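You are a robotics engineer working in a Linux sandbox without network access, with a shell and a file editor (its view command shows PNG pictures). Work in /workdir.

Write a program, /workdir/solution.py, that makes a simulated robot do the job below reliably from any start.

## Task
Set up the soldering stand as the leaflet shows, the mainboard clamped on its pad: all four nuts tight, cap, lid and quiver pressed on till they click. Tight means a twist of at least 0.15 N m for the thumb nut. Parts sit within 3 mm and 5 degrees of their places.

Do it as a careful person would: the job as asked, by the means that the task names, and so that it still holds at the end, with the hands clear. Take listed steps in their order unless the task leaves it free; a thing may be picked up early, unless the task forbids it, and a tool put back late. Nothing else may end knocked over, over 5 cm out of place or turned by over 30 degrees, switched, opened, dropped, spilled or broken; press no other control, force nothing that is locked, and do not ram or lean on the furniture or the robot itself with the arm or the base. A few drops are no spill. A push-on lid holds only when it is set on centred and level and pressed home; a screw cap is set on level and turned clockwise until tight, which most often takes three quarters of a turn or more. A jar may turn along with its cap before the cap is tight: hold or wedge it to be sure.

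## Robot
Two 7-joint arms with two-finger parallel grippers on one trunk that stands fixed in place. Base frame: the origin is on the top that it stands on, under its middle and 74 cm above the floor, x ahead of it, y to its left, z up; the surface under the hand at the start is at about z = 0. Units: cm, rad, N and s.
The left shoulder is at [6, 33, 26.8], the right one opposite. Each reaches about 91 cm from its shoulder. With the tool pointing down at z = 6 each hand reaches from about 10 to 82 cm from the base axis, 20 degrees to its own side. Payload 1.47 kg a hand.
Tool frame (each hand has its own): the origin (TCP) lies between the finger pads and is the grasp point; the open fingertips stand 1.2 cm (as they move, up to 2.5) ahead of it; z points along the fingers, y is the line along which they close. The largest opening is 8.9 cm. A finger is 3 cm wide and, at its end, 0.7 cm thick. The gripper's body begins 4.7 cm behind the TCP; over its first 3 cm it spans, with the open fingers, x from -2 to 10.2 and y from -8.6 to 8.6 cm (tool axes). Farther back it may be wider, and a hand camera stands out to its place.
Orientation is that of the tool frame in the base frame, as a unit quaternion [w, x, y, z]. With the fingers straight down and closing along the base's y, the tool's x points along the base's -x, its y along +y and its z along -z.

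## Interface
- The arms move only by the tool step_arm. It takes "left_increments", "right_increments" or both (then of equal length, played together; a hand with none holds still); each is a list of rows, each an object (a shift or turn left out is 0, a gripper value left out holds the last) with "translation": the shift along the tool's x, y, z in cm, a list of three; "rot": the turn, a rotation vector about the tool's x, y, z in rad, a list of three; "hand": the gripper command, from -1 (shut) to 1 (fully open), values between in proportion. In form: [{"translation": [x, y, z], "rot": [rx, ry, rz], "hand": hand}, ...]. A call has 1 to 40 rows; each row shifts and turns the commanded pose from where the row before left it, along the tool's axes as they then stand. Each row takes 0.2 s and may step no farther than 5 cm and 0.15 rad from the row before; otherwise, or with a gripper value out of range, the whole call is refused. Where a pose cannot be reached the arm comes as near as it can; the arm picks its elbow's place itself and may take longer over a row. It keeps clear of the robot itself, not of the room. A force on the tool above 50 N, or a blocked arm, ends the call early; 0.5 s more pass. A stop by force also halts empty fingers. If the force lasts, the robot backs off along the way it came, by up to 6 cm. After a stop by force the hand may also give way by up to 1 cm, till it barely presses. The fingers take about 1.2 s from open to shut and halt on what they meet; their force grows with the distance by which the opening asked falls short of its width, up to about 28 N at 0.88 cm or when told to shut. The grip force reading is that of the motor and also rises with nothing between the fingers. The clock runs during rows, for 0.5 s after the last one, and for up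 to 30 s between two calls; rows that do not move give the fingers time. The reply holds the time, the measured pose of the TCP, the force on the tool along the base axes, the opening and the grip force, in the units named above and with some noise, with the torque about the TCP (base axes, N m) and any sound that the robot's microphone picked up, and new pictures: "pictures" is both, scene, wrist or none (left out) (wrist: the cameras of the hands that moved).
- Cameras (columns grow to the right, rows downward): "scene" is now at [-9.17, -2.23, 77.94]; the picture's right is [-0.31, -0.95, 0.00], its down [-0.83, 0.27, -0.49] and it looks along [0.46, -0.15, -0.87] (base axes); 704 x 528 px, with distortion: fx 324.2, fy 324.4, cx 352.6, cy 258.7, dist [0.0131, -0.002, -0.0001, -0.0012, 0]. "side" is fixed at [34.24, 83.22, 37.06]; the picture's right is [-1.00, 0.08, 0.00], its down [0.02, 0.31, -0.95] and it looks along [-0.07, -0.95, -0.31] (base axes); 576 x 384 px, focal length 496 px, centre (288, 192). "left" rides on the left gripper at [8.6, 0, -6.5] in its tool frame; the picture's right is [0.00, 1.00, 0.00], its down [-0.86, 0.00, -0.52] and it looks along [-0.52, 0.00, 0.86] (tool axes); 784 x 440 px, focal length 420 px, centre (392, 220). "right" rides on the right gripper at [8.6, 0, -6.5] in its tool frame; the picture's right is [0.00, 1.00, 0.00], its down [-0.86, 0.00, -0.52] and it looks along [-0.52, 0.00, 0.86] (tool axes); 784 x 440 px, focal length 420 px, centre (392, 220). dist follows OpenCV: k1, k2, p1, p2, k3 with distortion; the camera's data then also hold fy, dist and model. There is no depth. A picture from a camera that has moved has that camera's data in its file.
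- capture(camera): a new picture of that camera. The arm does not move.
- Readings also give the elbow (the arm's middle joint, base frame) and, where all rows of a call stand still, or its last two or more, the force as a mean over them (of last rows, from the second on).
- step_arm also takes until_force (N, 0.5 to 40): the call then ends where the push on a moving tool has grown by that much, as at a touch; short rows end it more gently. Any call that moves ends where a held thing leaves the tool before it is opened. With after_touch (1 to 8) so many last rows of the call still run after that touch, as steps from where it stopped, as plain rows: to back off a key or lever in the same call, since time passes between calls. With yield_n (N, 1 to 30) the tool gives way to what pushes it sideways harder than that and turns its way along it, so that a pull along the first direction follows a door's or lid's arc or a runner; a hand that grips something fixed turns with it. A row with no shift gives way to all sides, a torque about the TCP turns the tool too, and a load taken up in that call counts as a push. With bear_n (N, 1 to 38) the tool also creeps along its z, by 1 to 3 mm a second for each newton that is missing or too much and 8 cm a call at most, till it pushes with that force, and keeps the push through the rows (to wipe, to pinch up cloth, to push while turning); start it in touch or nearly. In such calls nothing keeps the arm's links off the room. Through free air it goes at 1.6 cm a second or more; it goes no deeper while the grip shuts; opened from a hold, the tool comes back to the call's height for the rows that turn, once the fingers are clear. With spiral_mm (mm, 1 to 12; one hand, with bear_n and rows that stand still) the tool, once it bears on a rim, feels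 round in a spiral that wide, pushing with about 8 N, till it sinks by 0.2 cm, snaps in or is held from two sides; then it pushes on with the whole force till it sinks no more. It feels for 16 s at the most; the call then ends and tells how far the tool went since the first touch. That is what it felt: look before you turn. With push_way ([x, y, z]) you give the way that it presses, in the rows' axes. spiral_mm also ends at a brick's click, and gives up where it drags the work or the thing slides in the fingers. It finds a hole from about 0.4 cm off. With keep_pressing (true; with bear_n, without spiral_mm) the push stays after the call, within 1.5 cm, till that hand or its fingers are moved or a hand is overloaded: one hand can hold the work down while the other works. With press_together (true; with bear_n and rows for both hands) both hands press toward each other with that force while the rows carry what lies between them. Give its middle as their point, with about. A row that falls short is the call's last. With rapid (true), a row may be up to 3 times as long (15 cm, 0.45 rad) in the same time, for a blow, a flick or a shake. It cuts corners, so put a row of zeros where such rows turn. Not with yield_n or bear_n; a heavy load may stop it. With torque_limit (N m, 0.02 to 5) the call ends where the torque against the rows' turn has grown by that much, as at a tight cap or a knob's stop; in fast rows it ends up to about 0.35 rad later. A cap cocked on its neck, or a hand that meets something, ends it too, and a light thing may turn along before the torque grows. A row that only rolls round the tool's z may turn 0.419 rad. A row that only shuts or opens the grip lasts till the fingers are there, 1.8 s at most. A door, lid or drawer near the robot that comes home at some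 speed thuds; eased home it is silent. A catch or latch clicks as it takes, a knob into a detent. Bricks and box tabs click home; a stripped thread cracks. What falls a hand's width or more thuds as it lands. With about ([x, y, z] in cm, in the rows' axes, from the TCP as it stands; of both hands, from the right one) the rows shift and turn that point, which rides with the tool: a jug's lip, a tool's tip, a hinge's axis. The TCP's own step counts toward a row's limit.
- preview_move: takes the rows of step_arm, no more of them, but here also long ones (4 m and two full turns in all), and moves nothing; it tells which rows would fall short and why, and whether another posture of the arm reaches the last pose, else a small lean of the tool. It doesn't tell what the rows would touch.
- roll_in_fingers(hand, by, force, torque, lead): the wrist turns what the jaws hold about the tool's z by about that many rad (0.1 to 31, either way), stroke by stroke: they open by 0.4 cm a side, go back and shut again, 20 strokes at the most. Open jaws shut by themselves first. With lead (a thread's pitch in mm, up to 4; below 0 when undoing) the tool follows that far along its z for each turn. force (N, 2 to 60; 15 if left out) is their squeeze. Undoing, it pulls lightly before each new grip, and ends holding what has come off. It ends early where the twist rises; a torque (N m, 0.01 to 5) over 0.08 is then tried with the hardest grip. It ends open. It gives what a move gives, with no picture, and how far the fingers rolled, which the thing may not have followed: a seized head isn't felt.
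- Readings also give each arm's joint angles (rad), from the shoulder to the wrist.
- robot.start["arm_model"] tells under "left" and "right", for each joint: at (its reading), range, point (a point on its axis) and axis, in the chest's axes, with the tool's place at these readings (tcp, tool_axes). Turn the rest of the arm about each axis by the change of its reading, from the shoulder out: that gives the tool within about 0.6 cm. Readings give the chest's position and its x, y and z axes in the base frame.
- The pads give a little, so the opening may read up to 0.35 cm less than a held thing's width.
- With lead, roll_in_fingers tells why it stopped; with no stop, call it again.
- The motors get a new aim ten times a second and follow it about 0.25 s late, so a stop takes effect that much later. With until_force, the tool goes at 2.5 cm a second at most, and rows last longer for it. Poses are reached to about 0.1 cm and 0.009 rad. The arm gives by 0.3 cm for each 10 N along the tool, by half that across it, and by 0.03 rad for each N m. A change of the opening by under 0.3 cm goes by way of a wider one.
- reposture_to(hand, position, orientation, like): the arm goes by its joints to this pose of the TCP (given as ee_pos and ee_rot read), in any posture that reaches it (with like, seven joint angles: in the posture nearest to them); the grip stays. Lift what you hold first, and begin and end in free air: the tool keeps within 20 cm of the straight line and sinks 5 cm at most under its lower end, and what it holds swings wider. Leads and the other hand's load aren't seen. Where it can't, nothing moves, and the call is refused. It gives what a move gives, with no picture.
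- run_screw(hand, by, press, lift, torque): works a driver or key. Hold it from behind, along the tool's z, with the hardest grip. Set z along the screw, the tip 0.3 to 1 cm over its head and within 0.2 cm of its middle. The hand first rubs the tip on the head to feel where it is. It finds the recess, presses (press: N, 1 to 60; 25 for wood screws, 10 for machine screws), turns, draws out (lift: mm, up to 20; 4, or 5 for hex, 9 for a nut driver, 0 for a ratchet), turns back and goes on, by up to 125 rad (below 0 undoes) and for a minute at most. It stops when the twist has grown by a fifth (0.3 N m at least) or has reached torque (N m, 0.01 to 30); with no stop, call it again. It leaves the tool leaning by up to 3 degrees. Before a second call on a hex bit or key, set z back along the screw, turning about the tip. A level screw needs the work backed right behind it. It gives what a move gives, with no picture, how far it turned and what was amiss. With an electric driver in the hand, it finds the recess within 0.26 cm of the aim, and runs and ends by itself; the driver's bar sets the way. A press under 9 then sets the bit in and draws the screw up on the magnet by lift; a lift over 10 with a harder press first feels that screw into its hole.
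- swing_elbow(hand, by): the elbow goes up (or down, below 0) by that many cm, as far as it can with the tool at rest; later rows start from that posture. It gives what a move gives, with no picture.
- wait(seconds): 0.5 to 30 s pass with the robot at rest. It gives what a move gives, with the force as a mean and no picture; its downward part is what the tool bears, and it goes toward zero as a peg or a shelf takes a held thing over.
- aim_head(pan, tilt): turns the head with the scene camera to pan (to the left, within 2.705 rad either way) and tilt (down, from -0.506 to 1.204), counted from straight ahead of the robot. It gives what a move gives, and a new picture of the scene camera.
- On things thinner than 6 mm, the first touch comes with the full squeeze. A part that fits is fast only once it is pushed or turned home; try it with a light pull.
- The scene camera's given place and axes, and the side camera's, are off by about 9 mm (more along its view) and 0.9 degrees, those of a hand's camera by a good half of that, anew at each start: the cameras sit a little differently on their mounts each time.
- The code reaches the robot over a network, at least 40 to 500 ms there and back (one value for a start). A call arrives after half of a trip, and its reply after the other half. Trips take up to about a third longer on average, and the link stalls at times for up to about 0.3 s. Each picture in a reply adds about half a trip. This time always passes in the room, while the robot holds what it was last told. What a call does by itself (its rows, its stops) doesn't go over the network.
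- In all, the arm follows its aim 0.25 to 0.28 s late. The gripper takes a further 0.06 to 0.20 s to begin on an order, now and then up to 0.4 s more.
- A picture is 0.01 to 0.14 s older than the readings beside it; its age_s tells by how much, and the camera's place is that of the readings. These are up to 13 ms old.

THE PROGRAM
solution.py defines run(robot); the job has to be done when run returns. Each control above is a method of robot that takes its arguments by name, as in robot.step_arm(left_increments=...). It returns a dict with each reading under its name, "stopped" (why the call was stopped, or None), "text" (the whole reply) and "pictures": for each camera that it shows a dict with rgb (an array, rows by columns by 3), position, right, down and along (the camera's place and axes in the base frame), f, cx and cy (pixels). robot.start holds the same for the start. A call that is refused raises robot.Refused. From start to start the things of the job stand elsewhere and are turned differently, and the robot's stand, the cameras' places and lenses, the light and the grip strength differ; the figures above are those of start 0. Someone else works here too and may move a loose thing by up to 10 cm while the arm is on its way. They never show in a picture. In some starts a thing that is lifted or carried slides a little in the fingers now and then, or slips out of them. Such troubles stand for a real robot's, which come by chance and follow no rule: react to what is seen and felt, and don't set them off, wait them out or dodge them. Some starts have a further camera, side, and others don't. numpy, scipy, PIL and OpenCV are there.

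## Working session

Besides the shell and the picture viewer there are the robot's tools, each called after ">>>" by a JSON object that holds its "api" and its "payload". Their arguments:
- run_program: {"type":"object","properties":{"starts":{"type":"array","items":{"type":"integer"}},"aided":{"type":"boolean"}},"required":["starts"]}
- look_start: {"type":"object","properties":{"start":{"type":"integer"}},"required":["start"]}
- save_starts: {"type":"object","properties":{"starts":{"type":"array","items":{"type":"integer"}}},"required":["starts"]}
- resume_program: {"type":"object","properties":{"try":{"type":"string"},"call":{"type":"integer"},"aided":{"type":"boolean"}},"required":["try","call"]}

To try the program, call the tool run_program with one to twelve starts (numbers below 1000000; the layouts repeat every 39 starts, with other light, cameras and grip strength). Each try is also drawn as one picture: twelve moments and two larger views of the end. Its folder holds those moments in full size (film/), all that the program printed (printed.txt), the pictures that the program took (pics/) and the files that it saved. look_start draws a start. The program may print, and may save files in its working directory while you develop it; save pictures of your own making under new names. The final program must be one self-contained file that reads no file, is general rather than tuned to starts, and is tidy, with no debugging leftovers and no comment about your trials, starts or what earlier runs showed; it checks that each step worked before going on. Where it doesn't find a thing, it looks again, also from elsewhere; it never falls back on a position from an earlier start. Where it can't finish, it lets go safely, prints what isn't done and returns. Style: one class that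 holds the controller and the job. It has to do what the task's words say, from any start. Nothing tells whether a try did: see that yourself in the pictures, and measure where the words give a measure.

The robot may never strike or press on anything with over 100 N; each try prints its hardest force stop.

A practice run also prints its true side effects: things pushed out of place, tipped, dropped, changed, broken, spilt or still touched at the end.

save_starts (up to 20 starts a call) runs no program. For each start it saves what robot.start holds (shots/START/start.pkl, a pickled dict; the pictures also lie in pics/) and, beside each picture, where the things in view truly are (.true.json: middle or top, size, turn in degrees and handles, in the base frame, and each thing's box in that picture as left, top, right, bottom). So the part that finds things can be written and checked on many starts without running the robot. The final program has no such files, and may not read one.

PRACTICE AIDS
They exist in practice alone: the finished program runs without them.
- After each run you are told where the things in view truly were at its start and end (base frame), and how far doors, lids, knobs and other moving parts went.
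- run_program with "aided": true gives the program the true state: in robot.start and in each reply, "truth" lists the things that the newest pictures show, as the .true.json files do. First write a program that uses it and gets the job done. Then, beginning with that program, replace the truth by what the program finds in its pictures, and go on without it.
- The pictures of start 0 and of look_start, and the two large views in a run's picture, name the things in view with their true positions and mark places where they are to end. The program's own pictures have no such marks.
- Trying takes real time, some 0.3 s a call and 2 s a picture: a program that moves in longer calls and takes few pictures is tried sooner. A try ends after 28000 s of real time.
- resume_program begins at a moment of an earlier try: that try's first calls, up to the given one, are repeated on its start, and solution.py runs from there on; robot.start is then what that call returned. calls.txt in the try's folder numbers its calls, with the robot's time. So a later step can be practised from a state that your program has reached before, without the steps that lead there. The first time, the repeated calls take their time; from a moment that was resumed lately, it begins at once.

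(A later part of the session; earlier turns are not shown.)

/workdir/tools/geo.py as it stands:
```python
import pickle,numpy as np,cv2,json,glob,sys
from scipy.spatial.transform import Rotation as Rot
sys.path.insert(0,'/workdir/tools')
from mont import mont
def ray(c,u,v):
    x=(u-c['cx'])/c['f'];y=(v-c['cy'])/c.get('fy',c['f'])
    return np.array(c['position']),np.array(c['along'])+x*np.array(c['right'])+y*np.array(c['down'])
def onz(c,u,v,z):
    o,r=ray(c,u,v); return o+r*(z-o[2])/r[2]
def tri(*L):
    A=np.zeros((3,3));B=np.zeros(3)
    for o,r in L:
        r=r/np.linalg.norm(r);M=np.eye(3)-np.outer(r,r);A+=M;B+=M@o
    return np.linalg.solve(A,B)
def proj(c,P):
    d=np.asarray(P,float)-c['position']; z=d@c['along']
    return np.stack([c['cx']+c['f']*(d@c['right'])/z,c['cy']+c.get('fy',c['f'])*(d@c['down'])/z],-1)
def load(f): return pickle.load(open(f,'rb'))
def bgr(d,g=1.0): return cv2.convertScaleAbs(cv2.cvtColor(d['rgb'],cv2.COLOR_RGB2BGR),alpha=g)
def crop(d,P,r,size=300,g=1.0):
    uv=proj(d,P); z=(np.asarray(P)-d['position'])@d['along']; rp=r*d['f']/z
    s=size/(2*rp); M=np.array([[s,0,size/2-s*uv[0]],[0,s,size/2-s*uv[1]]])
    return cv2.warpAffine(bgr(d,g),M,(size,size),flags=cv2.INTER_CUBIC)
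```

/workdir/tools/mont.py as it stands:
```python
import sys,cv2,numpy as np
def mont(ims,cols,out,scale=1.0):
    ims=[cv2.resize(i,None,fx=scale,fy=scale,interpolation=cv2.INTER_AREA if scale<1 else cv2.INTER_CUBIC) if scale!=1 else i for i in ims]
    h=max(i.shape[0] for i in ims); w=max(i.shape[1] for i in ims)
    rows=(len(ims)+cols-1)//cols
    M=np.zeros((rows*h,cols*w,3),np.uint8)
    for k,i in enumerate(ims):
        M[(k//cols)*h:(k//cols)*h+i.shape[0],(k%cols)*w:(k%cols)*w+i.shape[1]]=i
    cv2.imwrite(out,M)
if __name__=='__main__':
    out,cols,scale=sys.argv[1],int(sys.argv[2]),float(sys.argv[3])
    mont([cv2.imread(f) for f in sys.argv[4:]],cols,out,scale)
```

```bash
cd /workdir; ls runs; grep -v '^ *$' runs/006_start1/printed.txt | cut -c1-135 | sed 's/stopped None//; s/  */ /g' | head -70
```

```text
002_start1
004_start0
005_start1
006_start1
left go [35 45 25] got [35.2 45.22 25.18] q [0.744, -0.927, -0.843, 2.424, -0.642, 1.468, -2.913] F [0.1, 0.0, 0.5]
right go [37.29 -2. 16. ] got [37.21 -1.85 15.87] q [1.459, 0.539, -1.007, 1.796, 0.644, 1.623, -2.897] F [0.8, -0.8, -
right go [30.54 -2. 13.34] got [30.67 -2.09 13.42] q [1.99, -0.241, -1.086, 2.454, -0.286, 0.815, -2.028] F [0.4, 0.8, -
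right go [33.18 -5.88 9.06] got [33.2 -5.91 9.26] q [1.833, -0.098, -1.054, 2.531, -0.143, 0.668, -1.459] F [0.7, 0.0, 
right go [33.3 0.76 13.34] got [33.2 0.72 13.16] q [1.822, 0.024, -0.932, 2.323, 0.028, 0.803, -0.702] F [-0.3, -0.7, 
right go [33.3 4.08 8.83] got [33.4 4.15 8.81] q [1.798, 0.171, -0.883, 2.412, 0.637, 0.49, -1.189] F [0.3, 0.2, -0.
right go [33.42 -7.88 9.06] got [33.43 -7.85 9.19] q [1.71, -0.155, -0.984, 2.576, -0.208, 0.658, 0.113] F [-0.4, -0.4, 
right go [36.06 -2. 13.34] got [35.81 -2.16 13.24] q [1.676, 0.0, -0.874, 2.337, 0.003, 0.806, 0.801] F [-1.0, -0.7, -0.
right go [30.05 2. 8.38] got [30.17 2.26 8.45] q [1.775, 0.052, -0.707, 2.524, -0.798, 0.492, 1.77] F [0.2, 0.1, -0.
right go [35.07 -4.11 13.34] got [35.08 -4.15 13.28] q [1.747, -0.105, -0.96, 2.403, -0.115, 0.803, 1.74] F [-1.0, -0.2, 0
right go [33.3 6.34 8.2 ] got [33.41 6.34 8.21] q [1.787, 0.377, -0.85, 2.166, 0.403, 0.771, 2.241] F [0.3, 0.2, -0.1
right go [33.3 -8.66 8.2 ] got [32.99 -8.77 8.3 ] q [1.766, -0.187, -1.061, 2.616, -0.283, 0.628, 2.51] F [0.3, 0.4, 0.
right go [32.99 -8.77 16.3 ] got [33.15 -8.79 16.07] q [1.904, -0.599, -1.103, 2.484, -0.618, 1.052, 1.222] F [0.2, -0.2, 
right go [33.15 -8.79 16.07] got [33.18 -8.75 16.17] q [2.121, -0.932, -1.215, 2.445, -0.895, 1.286, -0.129] F [0.0, 0.4, 
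right go [ 47.26 -12.18 9.96] got [ 47.19 -12.24 9.75] q [2.384, -0.935, -1.644, 2.128, -1.124, 1.314, -0.642] F [0.1,
right go [ 46.4 -13.4 9.96] got [ 46.39 -13.44 10.11] q [2.171, -1.121, -1.503, 2.302, -1.328, 1.285, -1.805] F [0.2,
right go [ 46.39 -13.44 16.11] got [ 46.48 -13.19 16.14] q [2.147, -1.084, -1.356, 2.248, -1.203, 1.377, -1.848] F [0.4,
right go [ 40.31 -27. 13.29] got [ 43.45 -22.21 15.09] stopped stopped in row 4 (right hand): the arm was blocked (forearm on somet
right go [ 43.5 -23.81 13.29] got [ 43.53 -23.61 13.36] q [1.85, -0.846, -1.375, 2.365, -0.986, 1.309, -0.532] F [-0.3,
right go [ 46.69 -27. 13.29] got [ 46.69 -27.14 13.35] q [1.831, -0.597, -1.578, 2.229, -0.616, 1.148, 0.62] F [0.0, 0
right go [ 46.69 -27.14 19.35] got [ 46.63 -27.09 19.13] q [1.723, -0.588, -1.403, 2.152, -0.548, 1.293, 0.593] F [0.8, 
right go [ 39.89 -37.3 12.29] got [ 39.79 -37.21 12.48] q [1.286, -0.749, -1.314, 2.468, -0.763, 1.208, 0.499] F [0.2, 
right go [ 36.7 -34.11 12.29] got [ 38.37 -35.93 12.41] stopped stopped in row 9 (right hand): the arm was blocked (forearm on somet
right go [ 33.51 -37.3 12.29] got [ 38.23 -35.77 12.53] stopped stopped in row 3 (right hand): the arm was blocked (forearm on somet
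right go [ 38.23 -35.77 18.53] got [ 38.25 -35.61 18.56] q [1.271, -0.908, -1.049, 2.473, -0.834, 1.464, -0.288] F [-0.2
right go [ 28.7 -43.5 8.96] got [ 38.14 -35.88 18.38] stopped stopped in row 3 (right hand): the arm was blocked (forearm on somet
right go [ 30. -42.2 8.96] got [ 38. -35.96 18.17] stopped stopped in row 2 (right hand): the arm was blocked (forearm on somet
right go [ 31.3 -43.5 8.96] got [ 31.22 -43.48 9.03] q [0.813, -0.822, -1.208, 2.721, -0.871, 1.166, 0.328] F [-0.6,
right go [ 31.22 -43.48 15.03] got [ 31.18 -43.5 14.95] q [0.75, -0.915, -1.009, 2.651, -0.752, 1.358, 0.3] F [-0.5, -0
right go [ 24.2 -22.7 9.96] got [ 24.18 -22.73 9.97] q [1.07, -0.806, -0.709, 2.962, -0.492, 1.042, 0.857] F [-0.8, 
right go [ 22.9 -21.4 9.96] got [ 22.94 -21.31 10.03] q [1.405, -0.955, -0.806, 2.976, -0.775, 1.201, -0.279] F [-0.1
right go [ 21.6 -22.7 9.96] got [ 23.08 -21.83 10.02] stopped stopped in row 4 (right hand): the arm was blocked (forearm on somet
right go [ 23.08 -21.83 16.02] got [ 23.18 -21.91 15.28] stopped stopped in row 2 (right hand): the arm was blocked (forearm on somet
right go [ 35 -45 25] got [ 23.31 -21.92 15.43] stopped stopped in row 2 (right hand): the arm was blocked (forearm on something outs
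left go [37.29 -2. 16. ] got [37.5 -2.21 15.96] q [1.237, 0.499, -0.682, 1.689, 0.569, 1.573, -2.751] F [1.2, -0.3, 0.
left go [30.54 -2. 13.34] got [30.29 -2. 13.43] q [1.714, -0.021, -0.75, 2.349, -0.012, 0.803, -2.173] F [-0.1, 0.9, -
left go [33.3 -4.76 13.34] got [33.37 -4.68 13.27] q [1.752, 0.166, -0.827, 2.196, 0.161, 0.843, -0.744] F [0.1, -0.6, 0.
left go [33.48 2. 9.06] got [33.38 2.15 8.98] q [1.894, 0.08, -1.045, 2.438, 0.113, 0.663, 0.761] F [0.0, 0.2, 0.2]
left go [33.38 2.15 14.98] got [33.73 2.1 15. ] q [1.929, -0.164, -1.073, 2.367, -0.19, 0.859, 0.983] F [0.0, -0.3, 0.
left go [27.4 20.7 7.16] got [27.29 20.71 7.34] q [1.426, -0.618, -1.082, 2.824, -0.56, 0.929, 0.89] F [-0.8, 1.2, -0.
left go [27.57 20.9 7.16] got [27.27 20.82 7.11] q [1.669, -0.717, -1.129, 2.82, -0.887, 1.103, -0.089] F [-1.4, 0.0, -
left go [27.79 20.77 7.16] got [27.85 20.85 7.16] q [1.546, -1.054, -1.131, 2.997, -1.292, 1.168, -1.3] F [-0.6, -0.6, -
left go [27.85 20.85 13.16] got [28.05 20.86 12.93] q [1.522, -1.178, -0.892, 2.934, -1.058, 1.346, -1.386] F [-0.7, -0.1,
left go [28.09 31.57 6.66] got [27.98 31.75 6.91] q [0.887, -1.435, -1.206, 3.152, -1.408, 1.367, -1.866] F [-1.0, -0.1,
left go [27.87 31.7 6.66] got [27.75 31.47 6.58] q [1.243, -1.04, -1.155, 2.943, -1.138, 1.333, -0.325] F [-0.4, -0.1, 
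left go [27.7 31.5 6.66] got [27.7 31.51 6.73] q [1.103, -0.864, -1.192, 2.862, -0.838, 1.147, 0.714] F [-0.5, -0.3, 
left go [27.7 31.51 12.73] got [27.92 31.51 12.84] q [1.056, -0.998, -0.979, 2.787, -0.695, 1.374, 0.705] F [-0.1, -0.7, 
left go [27.4 42.9 6.16] got [27.17 43.05 6.02] q [0.827, -0.995, -1.321, 2.798, -1.037, 1.302, 0.419] F [-0.5, 0.0, 0
left go [27.57 43.1 6.16] got [27.61 42.9 6.21] q [0.789, -1.203, -1.244, 2.955, -1.33, 1.415, -0.764] F [0.3, -0.1, 0
left go [27.79 42.97 6.16] got [27.82 43.04 6. ] q [0.41, -1.463, -1.384, 3.096, -1.522, 1.316, -2.407] F [0.3, -1.1, -
left go [27.82 43.04 12. ] got [27.93 42.89 12.14] q [0.475, -1.553, -1.042, 3.035, -1.19, 1.454, -2.407] F [0.5, -0.4, -
left go [46.69 25.57 7.26] got [46.49 25.47 7.29] q [1.806, -0.981, -1.546, 2.482, -1.393, 1.108, -1.628] F [0.6, -0.4, 
left go [46.5 25.7 7.26] got [46.67 25.92 7.15] q [2.019, -0.815, -1.66, 2.313, -1.126, 1.21, -0.52] F [0.0, 0.1, -0.4
left go [46.36 25.64 7.26] got [46.4 25.7 7.3] q [2.094, -0.742, -1.759, 2.218, -0.892, 1.203, 0.087] F [0.1, 0.7, -0.5]
left go [46.4 25.7 13.3] got [46.34 25.79 13.13] q [1.981, -0.7, -1.581, 2.178, -0.791, 1.319, 0.03] F [0.2, 0.2, -0.4]
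left go [47.24 2.14 8.56] got [47.11 2.06 8.57] q [2.66, -0.983, -1.768, 1.962, -1.068, 1.201, -0.595] F [-0.1, 0.3, -
left go [47.12 2.3 8.56] got [47.3 2.21 8.58] q [2.634, -1.119, -1.682, 1.948, -1.175, 1.312, -1.777] F [-0.2, -0.6,
left go [47.3 2.21 14.58] got [47.48 2.34 14.62] q [2.609, -1.066, -1.569, 1.897, -1.084, 1.415, -1.808] F [-0.9, -0.1,
left go [35 30 20] got [34.82 29.98 19.88] q [1.487, -1.386, -0.967, 2.573, -0.963, 1.714, -2.122] F [-0.4, -0.3, 0.2]
1 8.87 0.1 144.8
0.5 6.68 0.1 146.5
0 4.48 0.1 148.3
-0.5 2.21 0.1 150.4
-0.7 1.25 0.0 152.1
-1 0.0 16.9 153.7
```

```bash
cd /workdir
grep -m2 blocked runs/006_start1/printed.txt | cut -c1-500; python3 - <<'E'
import sys; sys.path.insert(0,'tools')
from geo import *
np.set_printoptions(suppress=True,linewidth=160,precision=3)
st=load('shots/1/start.pkl')
def fk(m,q):
    T=np.eye(4)
    for p,a,d in zip(m['point'],m['axis'],np.array(q)-m['at']):
        a=np.array(a)/np.linalg.norm(a);R=Rot.from_rotvec(a*d).as_matrix();S=np.eye(4);S[:3,:3]=R;S[:3,3]=p-R@p;T=T@S
    return T[:3,:3]@m['tcp']+T[:3,3]+[0,0,26.8],T[:3,:3]@np.array(m['tool_axes']).T,T
for k in [f'R{i}' for i in range(11)]+['reel1','quiver0','quiver1','iron1']+[f'L{i}' for i in range(4)]+['pad0','pad2','bar1']:
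    c=load(f'runs/006_start1/{k}.pkl'); d=load(f'runs/006_start1/{k}_r.pkl'); h='left' if k[0] in 'Lpb' else 'right'
    q=d[h+'_ee_rot']; R=Rot.from_quat([*q[1:],q[0]]).as_matrix()
    p,Rf,_=fk(st['arm_model'][h],d[h+'_joint angles'])
    print(k,R.T@(c['position']-d[h+'_ee_pos']),R.T@c['along'],'fk',p-d[h+'_ee_pos'],Rot.from_matrix(R.T@Rf).as_rotvec(),d[h+'_elbow'])
m=st['arm_model']['left']
for h in ('left','right'):
  m=st['arm_model'][h];T=np.eye(4);print(h)
  for p,a,d in zip(m['point'],m['axis'],-np.array(m['at'])):
    print(T[:3,:3]@p+T[:3,3],T[:3,:3]@a,end='; ')
    a=np.array(a)/np.linalg.norm(a);R=Rot.from_rotvec(a*d).as_matrix();S=np.eye(4);S[:3,:3]=R;S[:3,3]=p-R@p;T=T@S
  print(fk(m,np.zeros(7))[:2])
E
```

```text
right go [ 40.31 -27.    13.29] got [ 43.45 -22.21  15.09] stopped stopped in row 4 (right hand): the arm was blocked (forearm on something outside); the commanded pose is now the measured one q [1.765, -1.189, -1.25, 2.484, -1.227, 1.374, -1.981] F [0.5, -0.7, -0.7]
right go [ 36.7  -34.11  12.29] got [ 38.37 -35.93  12.41] stopped stopped in row 9 (right hand): the arm was blocked (forearm on something outside); the commanded pose is now the measured one q [1.306, -0.845, -1.234, 2.546, -0.918, 1.292, -0.133] F [-0.1, -0.4, 0.5]
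R0 [ 8.656 -0.008 -6.527] [-0.515  0.002  0.857] fk [-0.05   0.013 -0.014] [ 0.001  0.002 -0.002] [12.51, -16.16, 50.72]
R1 [ 8.61  -0.034 -6.551] [-0.516 -0.001  0.857] fk [ 0.001 -0.036 -0.039] [ 0.001  0.    -0.   ] [12.1, -35.39, 55.88]
R2 [ 8.576  0.025 -6.579] [-0.518 -0.     0.855] fk [-0.057  0.055 -0.005] [0.001 0.    0.   ] [10.32, -32.0, 56.27]
R3 [ 8.58   0.064 -6.56 ] [-0.517 -0.     0.856] fk [0.02  0.029 0.019] [-0.     0.002  0.001] [9.11, -28.02, 55.97]
R4 [ 8.632  0.064 -6.595] [-0.517  0.     0.856] fk [ 0.038 -0.019  0.031] [-0.    -0.    -0.001] [8.01, -23.91, 55.19]
R5 [ 8.663  0.066 -6.501] [-0.519  0.001  0.855] fk [0.036 0.02  0.028] [-0.001  0.001 -0.001] [10.74, -33.81, 56.08]
R6 [ 8.667  0.043 -6.537] [-0.517  0.001  0.856] fk [-0.029 -0.01   0.007] [ 0.    -0.001 -0.001] [9.69, -29.1, 56.28]
R7 [ 8.733 -0.031 -6.513] [-0.519  0.     0.855] fk [-0.023  0.027 -0.015] [ 0.001 -0.002 -0.001] [8.05, -27.02, 55.91]
R8 [ 8.69  -0.067 -6.556] [-0.515  0.003  0.857] fk [-0.034  0.048  0.027] [-0.    -0.001 -0.001] [10.04, -32.0, 56.43]
R9 [ 8.616  0.063 -6.597] [-0.518  0.003  0.855] fk [ 0.014 -0.027 -0.013] [ 0.     0.001 -0.001] [6.88, -18.52, 53.01]
R10 [ 8.632 -0.042 -6.556] [-0.515  0.001  0.858] fk [0.032 0.009 0.027] [ 0.001 -0.    -0.   ] [11.1, -34.89, 56.07]
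reel1 [ 8.569 -0.016 -6.549] [-0.518 -0.002  0.856] fk [ 0.048 -0.054  0.025] [ 0.001 -0.001  0.   ] [25.1, -51.76, 39.83]
quiver0 [ 8.592  0.127 -6.635] [-0.515  0.004  0.857] fk [-0.04  -0.031 -0.029] [ 0.002  0.002 -0.   ] [16.01, -57.93, 39.21]
quiver1 [ 8.636 -0.02  -6.52 ] [-0.519  0.004  0.855] fk [-0.007  0.022 -0.012] [-0.002 -0.002 -0.002] [16.38, -52.07, 46.98]
iron1 [ 8.668  0.142 -6.601] [-0.512 -0.011  0.859] fk [ 0.018 -0.017  0.032] [0.001 0.002 0.002] [5.3, -54.48, 47.72]
L0 [ 8.629 -0.036 -6.529] [-0.518 -0.003  0.855] fk [-0.024 -0.077  0.051] [ 0.    -0.001  0.002] [15.1, 17.56, 50.74]
L1 [ 8.473 -0.023 -6.553] [-0.517 -0.     0.856] fk [-0.008 -0.057  0.045] [ 0.001 -0.    -0.   ] [9.05, 29.34, 56.14]
L2 [ 8.653 -0.082 -6.577] [-0.515 -0.002  0.857] fk [-0.003  0.034 -0.05 ] [0.001 0.    0.003] [8.17, 24.11, 55.06]
L3 [ 8.763  0.053 -6.532] [-0.518 -0.     0.856] fk [ 0.004 -0.029  0.005] [-0.001  0.     0.   ] [8.85, 26.85, 55.99]
pad0 [ 8.735  0.032 -6.549] [-0.516 -0.001  0.857] fk [0.018 0.013 0.011] [0.001 0.002 0.   ] [-6.53, 54.03, 44.12]
pad2 [ 8.497 -0.085 -6.527] [-0.516  0.     0.856] fk [0.027 0.012 0.012] [ 0.001  0.001 -0.001] [-18.57, 49.64, 30.69]
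bar1 [ 8.646 -0.09  -6.515] [-0.516 -0.001  0.857] fk [-0.042  0.051 -0.029] [-0.    -0.001  0.   ] [20.21, 50.47, 46.67]
left
[ 6. 33.  0.] [ 0.  0. -1.]; [ 6. 33.  0.] [-0.  1.  0.]; [ 6.002 33.    29.305] [ 0.  0. -1.]; [11.248 32.999 29.306] [-0.  1. -0.]; [ 3.498 33.008 63.561] [ 0. -0. -1.]; [ 3.498 33.008 63.561] [-0.  1. -0.]; [-4.101 33.007 73.261] [ 0. -0. -1.]; (array([ -4.103,  33.018, 115.041]), array([[-1.,  0., -0.],
       [-0., -1.,  0.],
       [-0.,  0.,  1.]]))
right
[  6. -33.   0.] [0. 0. 1.]; [  6. -33.   0.] [0. 1. 0.]; [  6.    -32.997  29.305] [-0.  0.  1.]; [ 11.255 -33.005  29.304] [ 0.  1. -0.]; [  3.503 -32.997  63.554] [0. 0. 1.]; [  3.503 -32.997  63.554] [-0.  1. -0.]; [ -4.094 -32.998  73.257] [ 0. -0.  1.]; (array([ -4.096, -33.005, 115.037]), array([[-1.,  0.,  0.],
       [-0., -1., -0.],
       [ 0., -0.,  1.]]))
```

```bash
cd /workdir
cat > tools/fit0.py <<'E'
import numpy as np, cv2
from scipy.spatial.transform import Rotation as Rot
from scipy.optimize import least_squares
def T(rv=(0,0,0),p=(0,0,0)):
    M=np.eye(4);M[:3,:3]=Rot.from_rotvec(rv).as_matrix();M[:3,3]=p;return M
def ap(M,P): return P@M[:3,:3].T+M[:3,3]
def tube(x,y,z0,z1,r,ri=0,M=None,n=40,skip=''): return dict(k='t',M=(np.eye(4) if M is None else M)@T(p=(x,y,0)),z0=z0,z1=z1,o=np.array([r,r]),i=np.array([ri,ri]),n=n,skip=skip)
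def box(x,y,z0,z1,hx,hy,w=0,M=None,n=12,skip=''): return dict(k='b',M=(np.eye(4) if M is None else M)@T(p=(x,y,0)),z0=z0,z1=z1,o=np.array([hx,hy]),i=np.array([hx-w,hy-w]) if w else np.zeros(2),n=n,skip=skip)
def edges(S,eye):
    P=[];D=[];L=[]
    for si,s in enumerate(S):
        e=ap(np.linalg.inv(s['M']),eye);p=[];d=[];n=s['n']
        def add(a,b,l):
            if l in s['skip']: return
            p.append(a);d.append(np.broadcast_to(b,a.shape));L.extend([f'{si}{l}']*len(a))
        for hs,nm in ((s['o'],'TBS'),(s['i'],'tbs')):
            if hs[0]<=0: continue
            if s['k']=='t':
                a=(np.arange(n)+.5)*2*np.pi/n;c,sn=np.cos(a),np.sin(a)
                for z,l in((s['z1'],nm[0]),(s['z0'],nm[1])): add(np.c_[hs[0]*c,hs[0]*sn,np.full(n,z)],np.c_[-sn,c,0*c],l)
                if nm[2]=='S':
                    b=np.arctan2(e[1],e[0]);w=np.arccos(min(1,hs[0]/np.hypot(*e[:2])));t=np.linspace(.15,.85,8)
                    for g in(b-w,b+w): add(np.c_[np.full(8,hs[0]*np.cos(g)),np.full(8,hs[0]*np.sin(g)),s['z0']+t*(s['z1']-s['z0'])],[0,0,1.],'S')
            else:
                t=np.linspace(-.8,.8,n);o=np.ones(n)
                for z,l in((s['z1'],nm[0]),(s['z0'],nm[1])):
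                    for g in(-1,1):
                        add(np.c_[t*hs[0],g*hs[1]*o,z*o],[1.,0,0],l);add(np.c_[g*hs[0]*o,t*hs[1],z*o],[0,1.,0],l)
                if s['z1']-s['z0']>.8 and nm[2]=='S':
                    t=np.linspace(.2,.8,4);o=np.ones(4)
                    for g in(-1,1):
                        for h in(-1,1): add(np.c_[g*hs[0]*o,h*hs[1]*o,s['z0']+t*(s['z1']-s['z0'])],[0,0,1.],'S')
        if p: P.append(ap(s['M'],np.vstack(p)));D.append(np.vstack(d)@s['M'][:3,:3].T)
    return np.vstack(P),np.vstack(D),np.array(L)
def span(k,h,o,d):
    if k=='b':
        with np.errstate(all='ignore'): a=(-h-o[:,:2])/d[:,:2];b=(h-o[:,:2])/d[:,:2]
        return np.minimum(a,b).max(1),np.maximum(a,b).min(1)
    A=(d[:,:2]**2).sum(1)+1e-12;B=(o[:,:2]*d[:,:2]).sum(1);C=(o[:,:2]**2).sum(1)-h[0]**2
    q=B*B-A*C;r=np.sqrt(np.maximum(q,0));return np.where(q>0,(-B-r)/A,1e9),np.where(q>0,(-B+r)/A,-1e9)
def visible(S,P,eye):
    v=np.ones(len(P),bool)
    for s in S:
        I=np.linalg.inv(s['M']);o=ap(I,P);d=ap(I,eye)-o;d/=np.linalg.norm(d,axis=1)[:,None];d[d==0]=1e-9
        a=(s['z0']+.01-o[:,2])/d[:,2];b=(s['z1']-.01-o[:,2])/d[:,2]
        t0,t1=span(s['k'],s['o']-.01,o,d);t0=np.maximum(np.maximum(t0,np.minimum(a,b)),0);t1=np.minimum(t1,np.maximum(a,b))
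        ln=t1-t0
        if s['i'][0]>0:
            h0,h1=span(s['k'],s['i']+.01,o,d);ln=ln-np.maximum(0,np.minimum(h1,t1)-np.maximum(h0,t0))
        v&=ln<=1e-6
    return v
class View:
    def __init__(s,d):
        s.d=d;s.C0=np.eye(4);R=np.c_[d['right'],d['down'],d['along']];s.C0[:3,:3]=Rot.from_matrix(R).as_matrix();s.C0[:3,3]=d['position']
        g=d['rgb'].astype(np.float32);s.g=cv2.GaussianBlur(g,(0,0),.7)
def project(C,P,k=(0,0,0,0)):
    q=(P-C[:3,3])@C[:3,:3];x=q[:,:2]/q[:,2:]
    x=x*(1+k[1]*(x**2).sum(1))[:,None]
    return x*420.2*(1+k[0])+[392+k[2],220+k[3]]
def search(v,uv,n,rng):
    t=np.arange(-rng-1,rng+1.01,.25)
    m=(uv[:,None]+t[None,:,None]*n[:,None]).astype(np.float32);tt=np.c_[-n[:,1],n[:,0]].astype(np.float32)
    pr=sum(cv2.remap(v.g,m[...,0]+j*tt[:,:1],m[...,1]+j*tt[:,1:],cv2.INTER_LINEAR) for j in(-1.5,0,1.5))/3
    g=np.linalg.norm(pr[:,4:]-pr[:,:-4],axis=2);t=t[2:-2]
    pk=np.zeros_like(g);pk[:,1:-1]=(g[:,1:-1]>=g[:,2:])&(g[:,1:-1]>g[:,:-2])
    sc=pk*g*np.exp(-.5*(t/(rng*.7))**2);j=sc.argmax(1);r=np.arange(len(j))
    w=np.clip(j[:,None]+np.arange(-3,4),0,len(t)-1);gg=np.maximum(g[r[:,None],w]-.75*g[r,j][:,None],0)
    return (gg*t[w]).sum(1)/(gg.sum(1)+1e-9),np.where(sc[r,j]>0,g[r,j],0)
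def fingers(uv):
    u,v=uv.T;return (v>285)&((np.abs(u-392)>140)&(np.abs(u-392)<225+(v-285)*.6))|(u<3)|(u>780)|(v<3)|(v>436)
def solve(views,model,par,free,rngs=(8,5,3,2,2),stat=False,ming=4):
    """model(par)->(solids,pose); par has cam (6) and k(4)"""
    keys=[(k,i) for k in free for i in (range(len(par[k])) if np.ndim(par[k]) else [None])]
    def put(x):
        q={k:(np.array(v,float) if np.ndim(v) else v) for k,v in par.items()}
        for (k,i),a in zip(keys,x):
            if i is None:q[k]=a
            else:q[k][i]=a
        return q
    x=np.array([par[k] if i is None else par[k][i] for k,i in keys],float)
    def cam(v,q,vi):
        c=q[v.cam];C=v.C0@T(c[:3],c[3:])
        if f'v{vi}' in q: C=T(p=q[f'v{vi}'])@C
        return C
    for rng in rngs:
        q=put(x);S,M=model(q);obs=[]
        for vi,v in enumerate(views):
            C=cam(v,q,vi);eye=ap(np.linalg.inv(M),C[:3,3]);P,D,L=edges(S,eye)
            uv=project(C,ap(M,P),q['k']);t=project(C,ap(M,P+.01*D),q['k'])-uv;t/=np.linalg.norm(t,axis=1)[:,None];n=np.c_[-t[:,1],t[:,0]]
            off,g=search(v,uv,n,rng);ok=visible(S,P,eye)&~fingers(uv)&(g>ming)
            obs.append((eye,ok,(uv+off[:,None]*n)[ok],n[ok],np.minimum(g[ok]/15,1),L[ok]))
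        def res(x,raw=False):
            q=put(x);S,M=model(q);o=[]
            for vi,(v,(eye,ok,m,n,w,L)) in enumerate(zip(views,obs)):
                r=((project(cam(v,q,vi),ap(M,edges(S,eye)[0][ok]),q['k'])-m)*n).sum(1);o.append(r if raw else r*w)
            return o if raw else np.concatenate(o+[(x-x0)*.5])
        x0=x.copy()
        x=least_squares(res,x,loss='cauchy',f_scale=max(.4,rng/5),x_scale='jac',max_nfev=8).x
    r=res(x,True);print('med',[round(float(np.median(np.abs(a))),2) for a in r])
    if stat:
        L=np.concatenate([o[5] for o in obs]);r=np.concatenate(r);w=np.concatenate([o[4] for o in obs])
        print(' '.join(f'{l}:{np.median(r[L==l]):.1f}/{np.median(np.abs(r[L==l])):.1f}/{w[L==l].mean():.1f}' for l in sorted(set(L))))
    return put(x)
def draw(v,model,q,g=1.4,s=2,r=None,size=400,c=(0,0,0)):
    S,M=model(q);cc=q[v.cam];C=v.C0@T(cc[:3],cc[3:]);eye=ap(np.linalg.inv(M),C[:3,3]);P,D,L=edges(S,eye)
    uv=project(C,ap(M,P[visible(S,P,eye)]),q['k']);im=cv2.convertScaleAbs(v.d['rgb'][...,::-1],alpha=g)
    if r:
        c=ap(M,np.array([c],float));u=project(C,c,q['k'])[0];s=size/(2*r*420/np.linalg.norm(c-C[:3,3]));A=np.array([[s,0,size/2-s*u[0]],[0,s,size/2-s*u[1]]]);sz=(size,size)
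    else: A=np.array([[s,0,0],[0,s,0.]]);sz=(784*s,440*s)
    im=cv2.warpAffine(im,A,sz,flags=cv2.INTER_CUBIC)
    for p in uv@A[:,:2].T+A[:,2]: cv2.circle(im,(int(p[0]*8),int(p[1]*8)),8,(255,0,255),-1,cv2.LINE_AA,3)
    return im
E
cat > tools/m_base.py <<'E'
import sys; sys.path.insert(0,'tools')
from geo import load,mont
from fit0 import *
import pickle
np.set_printoptions(suppress=True,linewidth=160,precision=4)
def model(q):
    z=q['z'];S=[box(0,0,0,z,*q['hb'],n=24,skip='BS')]
    x,y,hx,hy,w,h=q['fr'];S.append(box(x,y,z,z+h,hx,hy,w,skip='Bb'))
    x,y,dx,dy,r,h=q['st']
    for a in(-1,1):
        for b in(-1,1): S.append(tube(x+a*dx,y+b*dy,z,h,r,n=12))
    x,y,r,h,r2,h2=q['sp'];S+=[tube(x,y,z,h,r,n=24),tube(x,y,h,h2,r2,n=16,skip='B')]
    for k in('tin','pot'):
        x,y,r,ri,h=q[k];S.append(tube(x,y,z,z+h,r,ri,skip='Bb'))
    for k in('wip','qui'):
        x,y,hx,hy,w,h=q[k];S.append(box(x,y,z,z+h,hx,hy,w,skip='Bb'))
    return S,T((0,0,q['pose'][2]),(q['pose'][0],q['pose'][1],0))
if __name__=='__main__':
    V=[]
    for i in range(11):
        v=View(load(f'runs/006_start1/R{i}.pkl'));v.cam='cr';V.append(v)
    q=dict(z=.8,hb=[14.5,7],fr=[-1.4,0,4.5,3.25,.15,.2],st=[-1.4,0,2.85,4.1,.3,3.5],sp=[-11.05,3.5,.8,4,.5,4.8],tin=[-11.05,-3.8,2.35,2.05,.5],pot=[7.1,3.4,2.85,2.5,.5],wip=[7.1,-4.1,2.55,1.95,.25,.5],qui=[12.4,3,1.65,1.7,.3,.6],pose=[33.3,-2,-np.pi/2],cr=np.zeros(6),k=np.zeros(4))
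    q=solve(V,model,q,['cr'],(20,14,10,6,4));print(q['cr'])
    q=solve(V,model,q,['cr','pose','z','fr','st','sp','tin','pot','wip','qui'],(6,4,3,2,2),True)
    for k in q: print(k,q[k])
    pickle.dump(q,open('tools/qbase.pkl','wb'))
    mont([draw(V[i],model,q,s=2)[:700] for i in(4,10)],1,'view/a.png')
E
time python3 tools/m_base.py
```

```text
med [1.1, 1.29, 1.5, 1.1, 1.22, 1.78, 1.79, 1.16, 1.7, 1.78, 1.33]
[ 0.0009 -0.0095  0.0022 -0.0789  0.0379 -0.5324]
med [0.3, 0.26, 0.44, 0.23, 0.27, 0.38, 0.28, 0.29, 0.39, 0.71, 0.35]
0T:-0.0/0.3/0.7 10T:-0.0/0.2/1.0 10t:-0.0/0.2/1.0 11T:-0.0/0.4/1.0 11t:-0.0/0.3/1.0 1T:0.0/0.2/1.0 1t:0.0/0.2/1.0 2B:0.7/1.0/0.9 2S:-0.1/0.3/0.9 2T:0.3/0.9/1.0 3B:0.4/0.5/1.0 3S:0.0/0.3/1.0 3T:-0.2/0.5/1.0 4B:0.5/0.8/0.9 4S:-0.1/0.3/1.0 4T:0.0/1.0/1.0 5B:0.7/0.7/1.0 5S:-0.1/0.3/1.0 5T:-0.1/0.7/1.0 6B:-1.2/1.3/0.6 6S:0.2/0.8/0.8 6T:0.2/0.5/0.9 7S:0.0/0.3/1.0 7T:-0.0/0.5/1.0 8S:-0.1/0.4/1.0 8T:0.0/0.7/1.0 8t:0.0/0.7/1.0 9S:-0.0/0.3/0.9 9T:0.5/0.9/0.9 9t:-0.1/0.4/1.0
z 1.0970276062759359
hb [14.5  7. ]
fr [-1.5095  0.0548  4.3086  3.0798 -0.      0.2281]
st [-1.507  -0.0001  2.7956  4.0045  0.2968  3.3134]
sp [-11.0535   3.2452   0.8314   4.1087   0.4206   4.8308]
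tin [-10.9638  -3.6915   2.1901   2.1903   0.3996]
pot [6.8041 3.4132 2.7836 2.4679 0.4559]
wip [ 6.9152 -3.9337  2.3887  1.786   0.      0.4319]
qui [12.2242  3.0257  1.6058  1.6162 -0.0001  0.3278]
pose [33.358  -2.0428 -1.5705]
cr [-0.003  -0.0028 -0.0054 -0.2161  0.02   -0.4361]
k [0. 0. 0. 0.]
real	1m7.512s
user	1m4.843s
sys	0m0.423s
```

View /workdir/view/a.png

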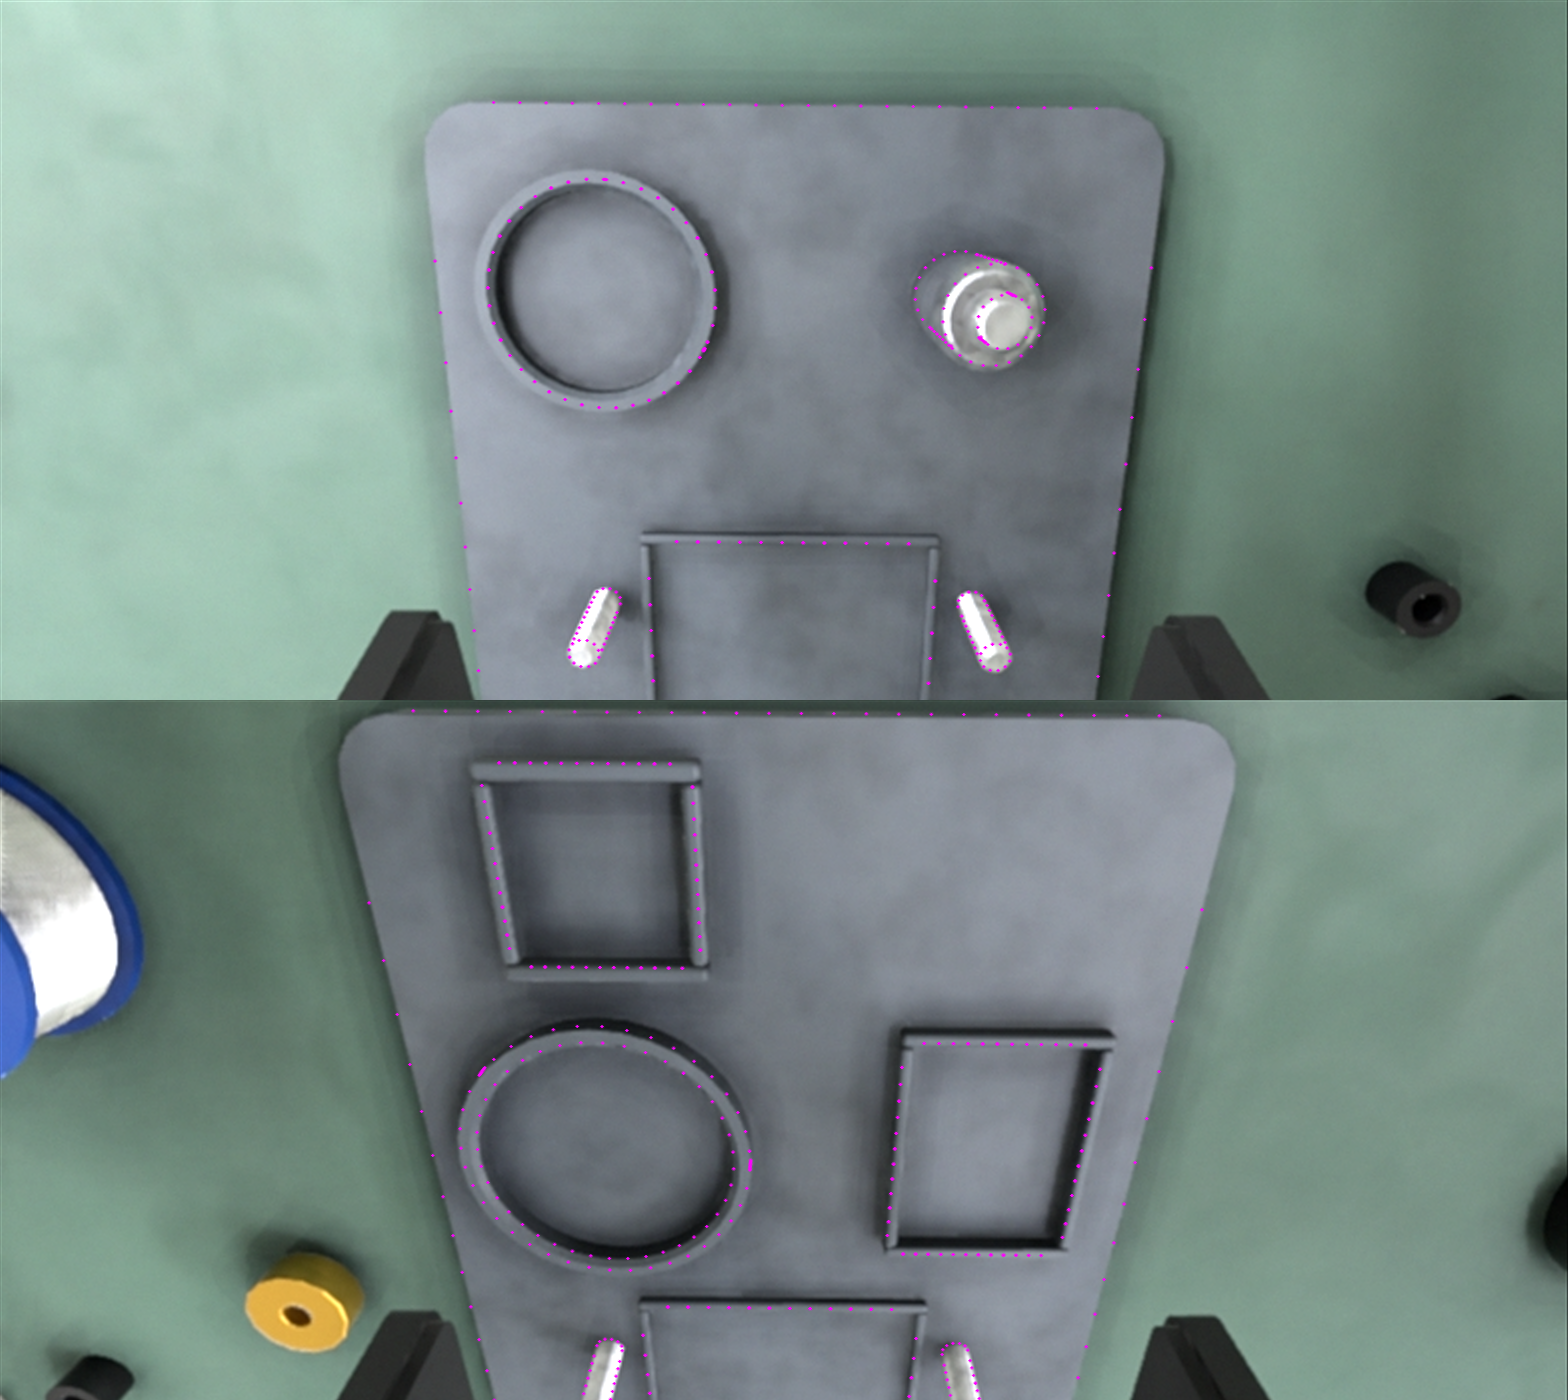

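```bash
cd /workdir; python3 - <<'E'
s=open('tools/fit0.py').read()
s=s.replace("n=40,skip=''): return dict(k='t',","n=40,skip='',pol=0): return dict(pol=pol,k='t',").replace("n=12,skip=''): return dict(k='b',","n=12,skip='',pol=0): return dict(pol=pol,k='b',")
s=s.replace("def edges(S,eye):\n    P=[];D=[];L=[]","def edges(S,eye,inw=False):\n    P=[];D=[];L=[];W=[]")
s=s.replace("p=[];d=[];n=s['n']","p=[];d=[];wv=[];n=s['n']")
s=s.replace("            p.append(a);","""            if inw:
                u=a*[1,1,0.]
                if s['k']=='b' and l!='S': u=u*(1-np.abs(np.array(b)))
                wv.append(u/np.linalg.norm(u,axis=1)[:,None]*s['pol']*(-1 if l.isupper() else 1))
            p.append(a);""")
s=s.replace("D.append(np.vstack(d)@s['M'][:3,:3].T)\n","D.append(np.vstack(d)@s['M'][:3,:3].T)\n        if p and inw: W.append(np.vstack(wv)@s['M'][:3,:3].T)\n    if inw: return np.vstack(W)\n")
s=s.replace("def search(v,uv,n,rng):","def search(v,uv,n,rng,pol):").replace("t=t[2:-2]\n","t=t[2:-2];g=g*((pr[:,4:]-pr[:,:-4]).sum(2)*pol[:,None]>=0)\n")
s=s.replace("off,g=search(v,uv,n,rng)","pol=np.sign(((project(C,ap(M,P+.01*edges(S,eye,True)),q['k'])-uv)*n).sum(1));off,g=search(v,uv,n,rng,pol)")
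s=s.replace("max_nfev=8","max_nfev=5")
open('tools/fit0.py','w').write(s)
s=open('tools/m_base.py').read()
s=s.replace("skip='Bb')","skip='BbS',pol=1)").replace("h,r,n=12)","h,r,n=12,pol=1,skip='B')").replace("r,n=24)","r,n=24,pol=1,skip='B')").replace("n=16,skip='B')","n=16,skip='B',pol=1)").replace("n=24,skip='BS')","n=24,skip='S')")
a=s.index("    q=dict(");b=s.index("    for k in q")
s=s[:a]+"""    q=dict(z=1.0,hb=[14.5,7],fr=[-1.5,0,4.45,3.15,.15,.2],st=[-1.5,0,2.8,4.0,.3,3.3],sp=[-11.0,3.25,.83,4.1,.42,4.8],tin=[-11.0,-3.7,2.3,2.05,.5],pot=[6.8,3.4,2.8,2.5,.5],wip=[6.9,-4.,2.55,1.95,.2,.5],qui=[12.2,3,1.7,1.7,.3,.6],pose=[33.35,-2.04,-np.pi/2],cr=np.array([-0.003,-0.0028,-0.0054,-0.2161,0.02,-0.4361]),k=np.zeros(4))
    q=solve(V,model,q,['cr','pose','z','hb','fr','st','sp','tin','pot','wip','qui','k'],(4,3,2,2),True)
"""+s[b:]
s=s.replace("mont([draw(V[i],model,q,s=2)[:700] for i in(4,10)],1,'view/a.png')","mont([draw(V[i],model,q,r=4,c=c) for i,c in((4,(-11,3.2,3)),(9,(-11,3.2,3)),(10,(10,3,1)),(9,(-4.3,-2,2)),(5,(7,-4,1)),(5,(12,3,1)))],3,'view/a.png')")
open('tools/m_base.py','w').write(s)
E
time python3 tools/m_base.py
```

```text
Traceback (most recent call last):
  File "/workdir/tools/m_base.py", line 23, in <module>
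    q=solve(V,model,q,['cr','pose','z','hb','fr','st','sp','tin','pot','wip','qui','k'],(4,3,2,2),True)
  File "/workdir/tools/fit0.py", line 104, in solve
    x=least_squares(res,x,loss='cauchy',f_scale=max(.4,rng/5),x_scale='jac',max_nfev=5).x
      ~~~~~~~~~~~~~^^^^^^^^^^^^^^^^^^^^^^^^^^^^^^^^^^^^^^^^^^^^^^^^^^^^^^^^^^^^^^^^^^^^
  File "/workdir/tools/fit0.py", line 101, in res
    r=((project(cam(v,q,vi),ap(M,edges(S,eye)[0][ok]),q['k'])-m)*n).sum(1);o.append(r if raw else r*w)
                                 ~~~~~~~~~~~~~~~^^^^
IndexError: boolean index did not match indexed array along axis 0; size of axis is 728 but size of corresponding boolean axis is 824

real	0m3.071s
user	0m1.990s
sys	0m0.105s
```

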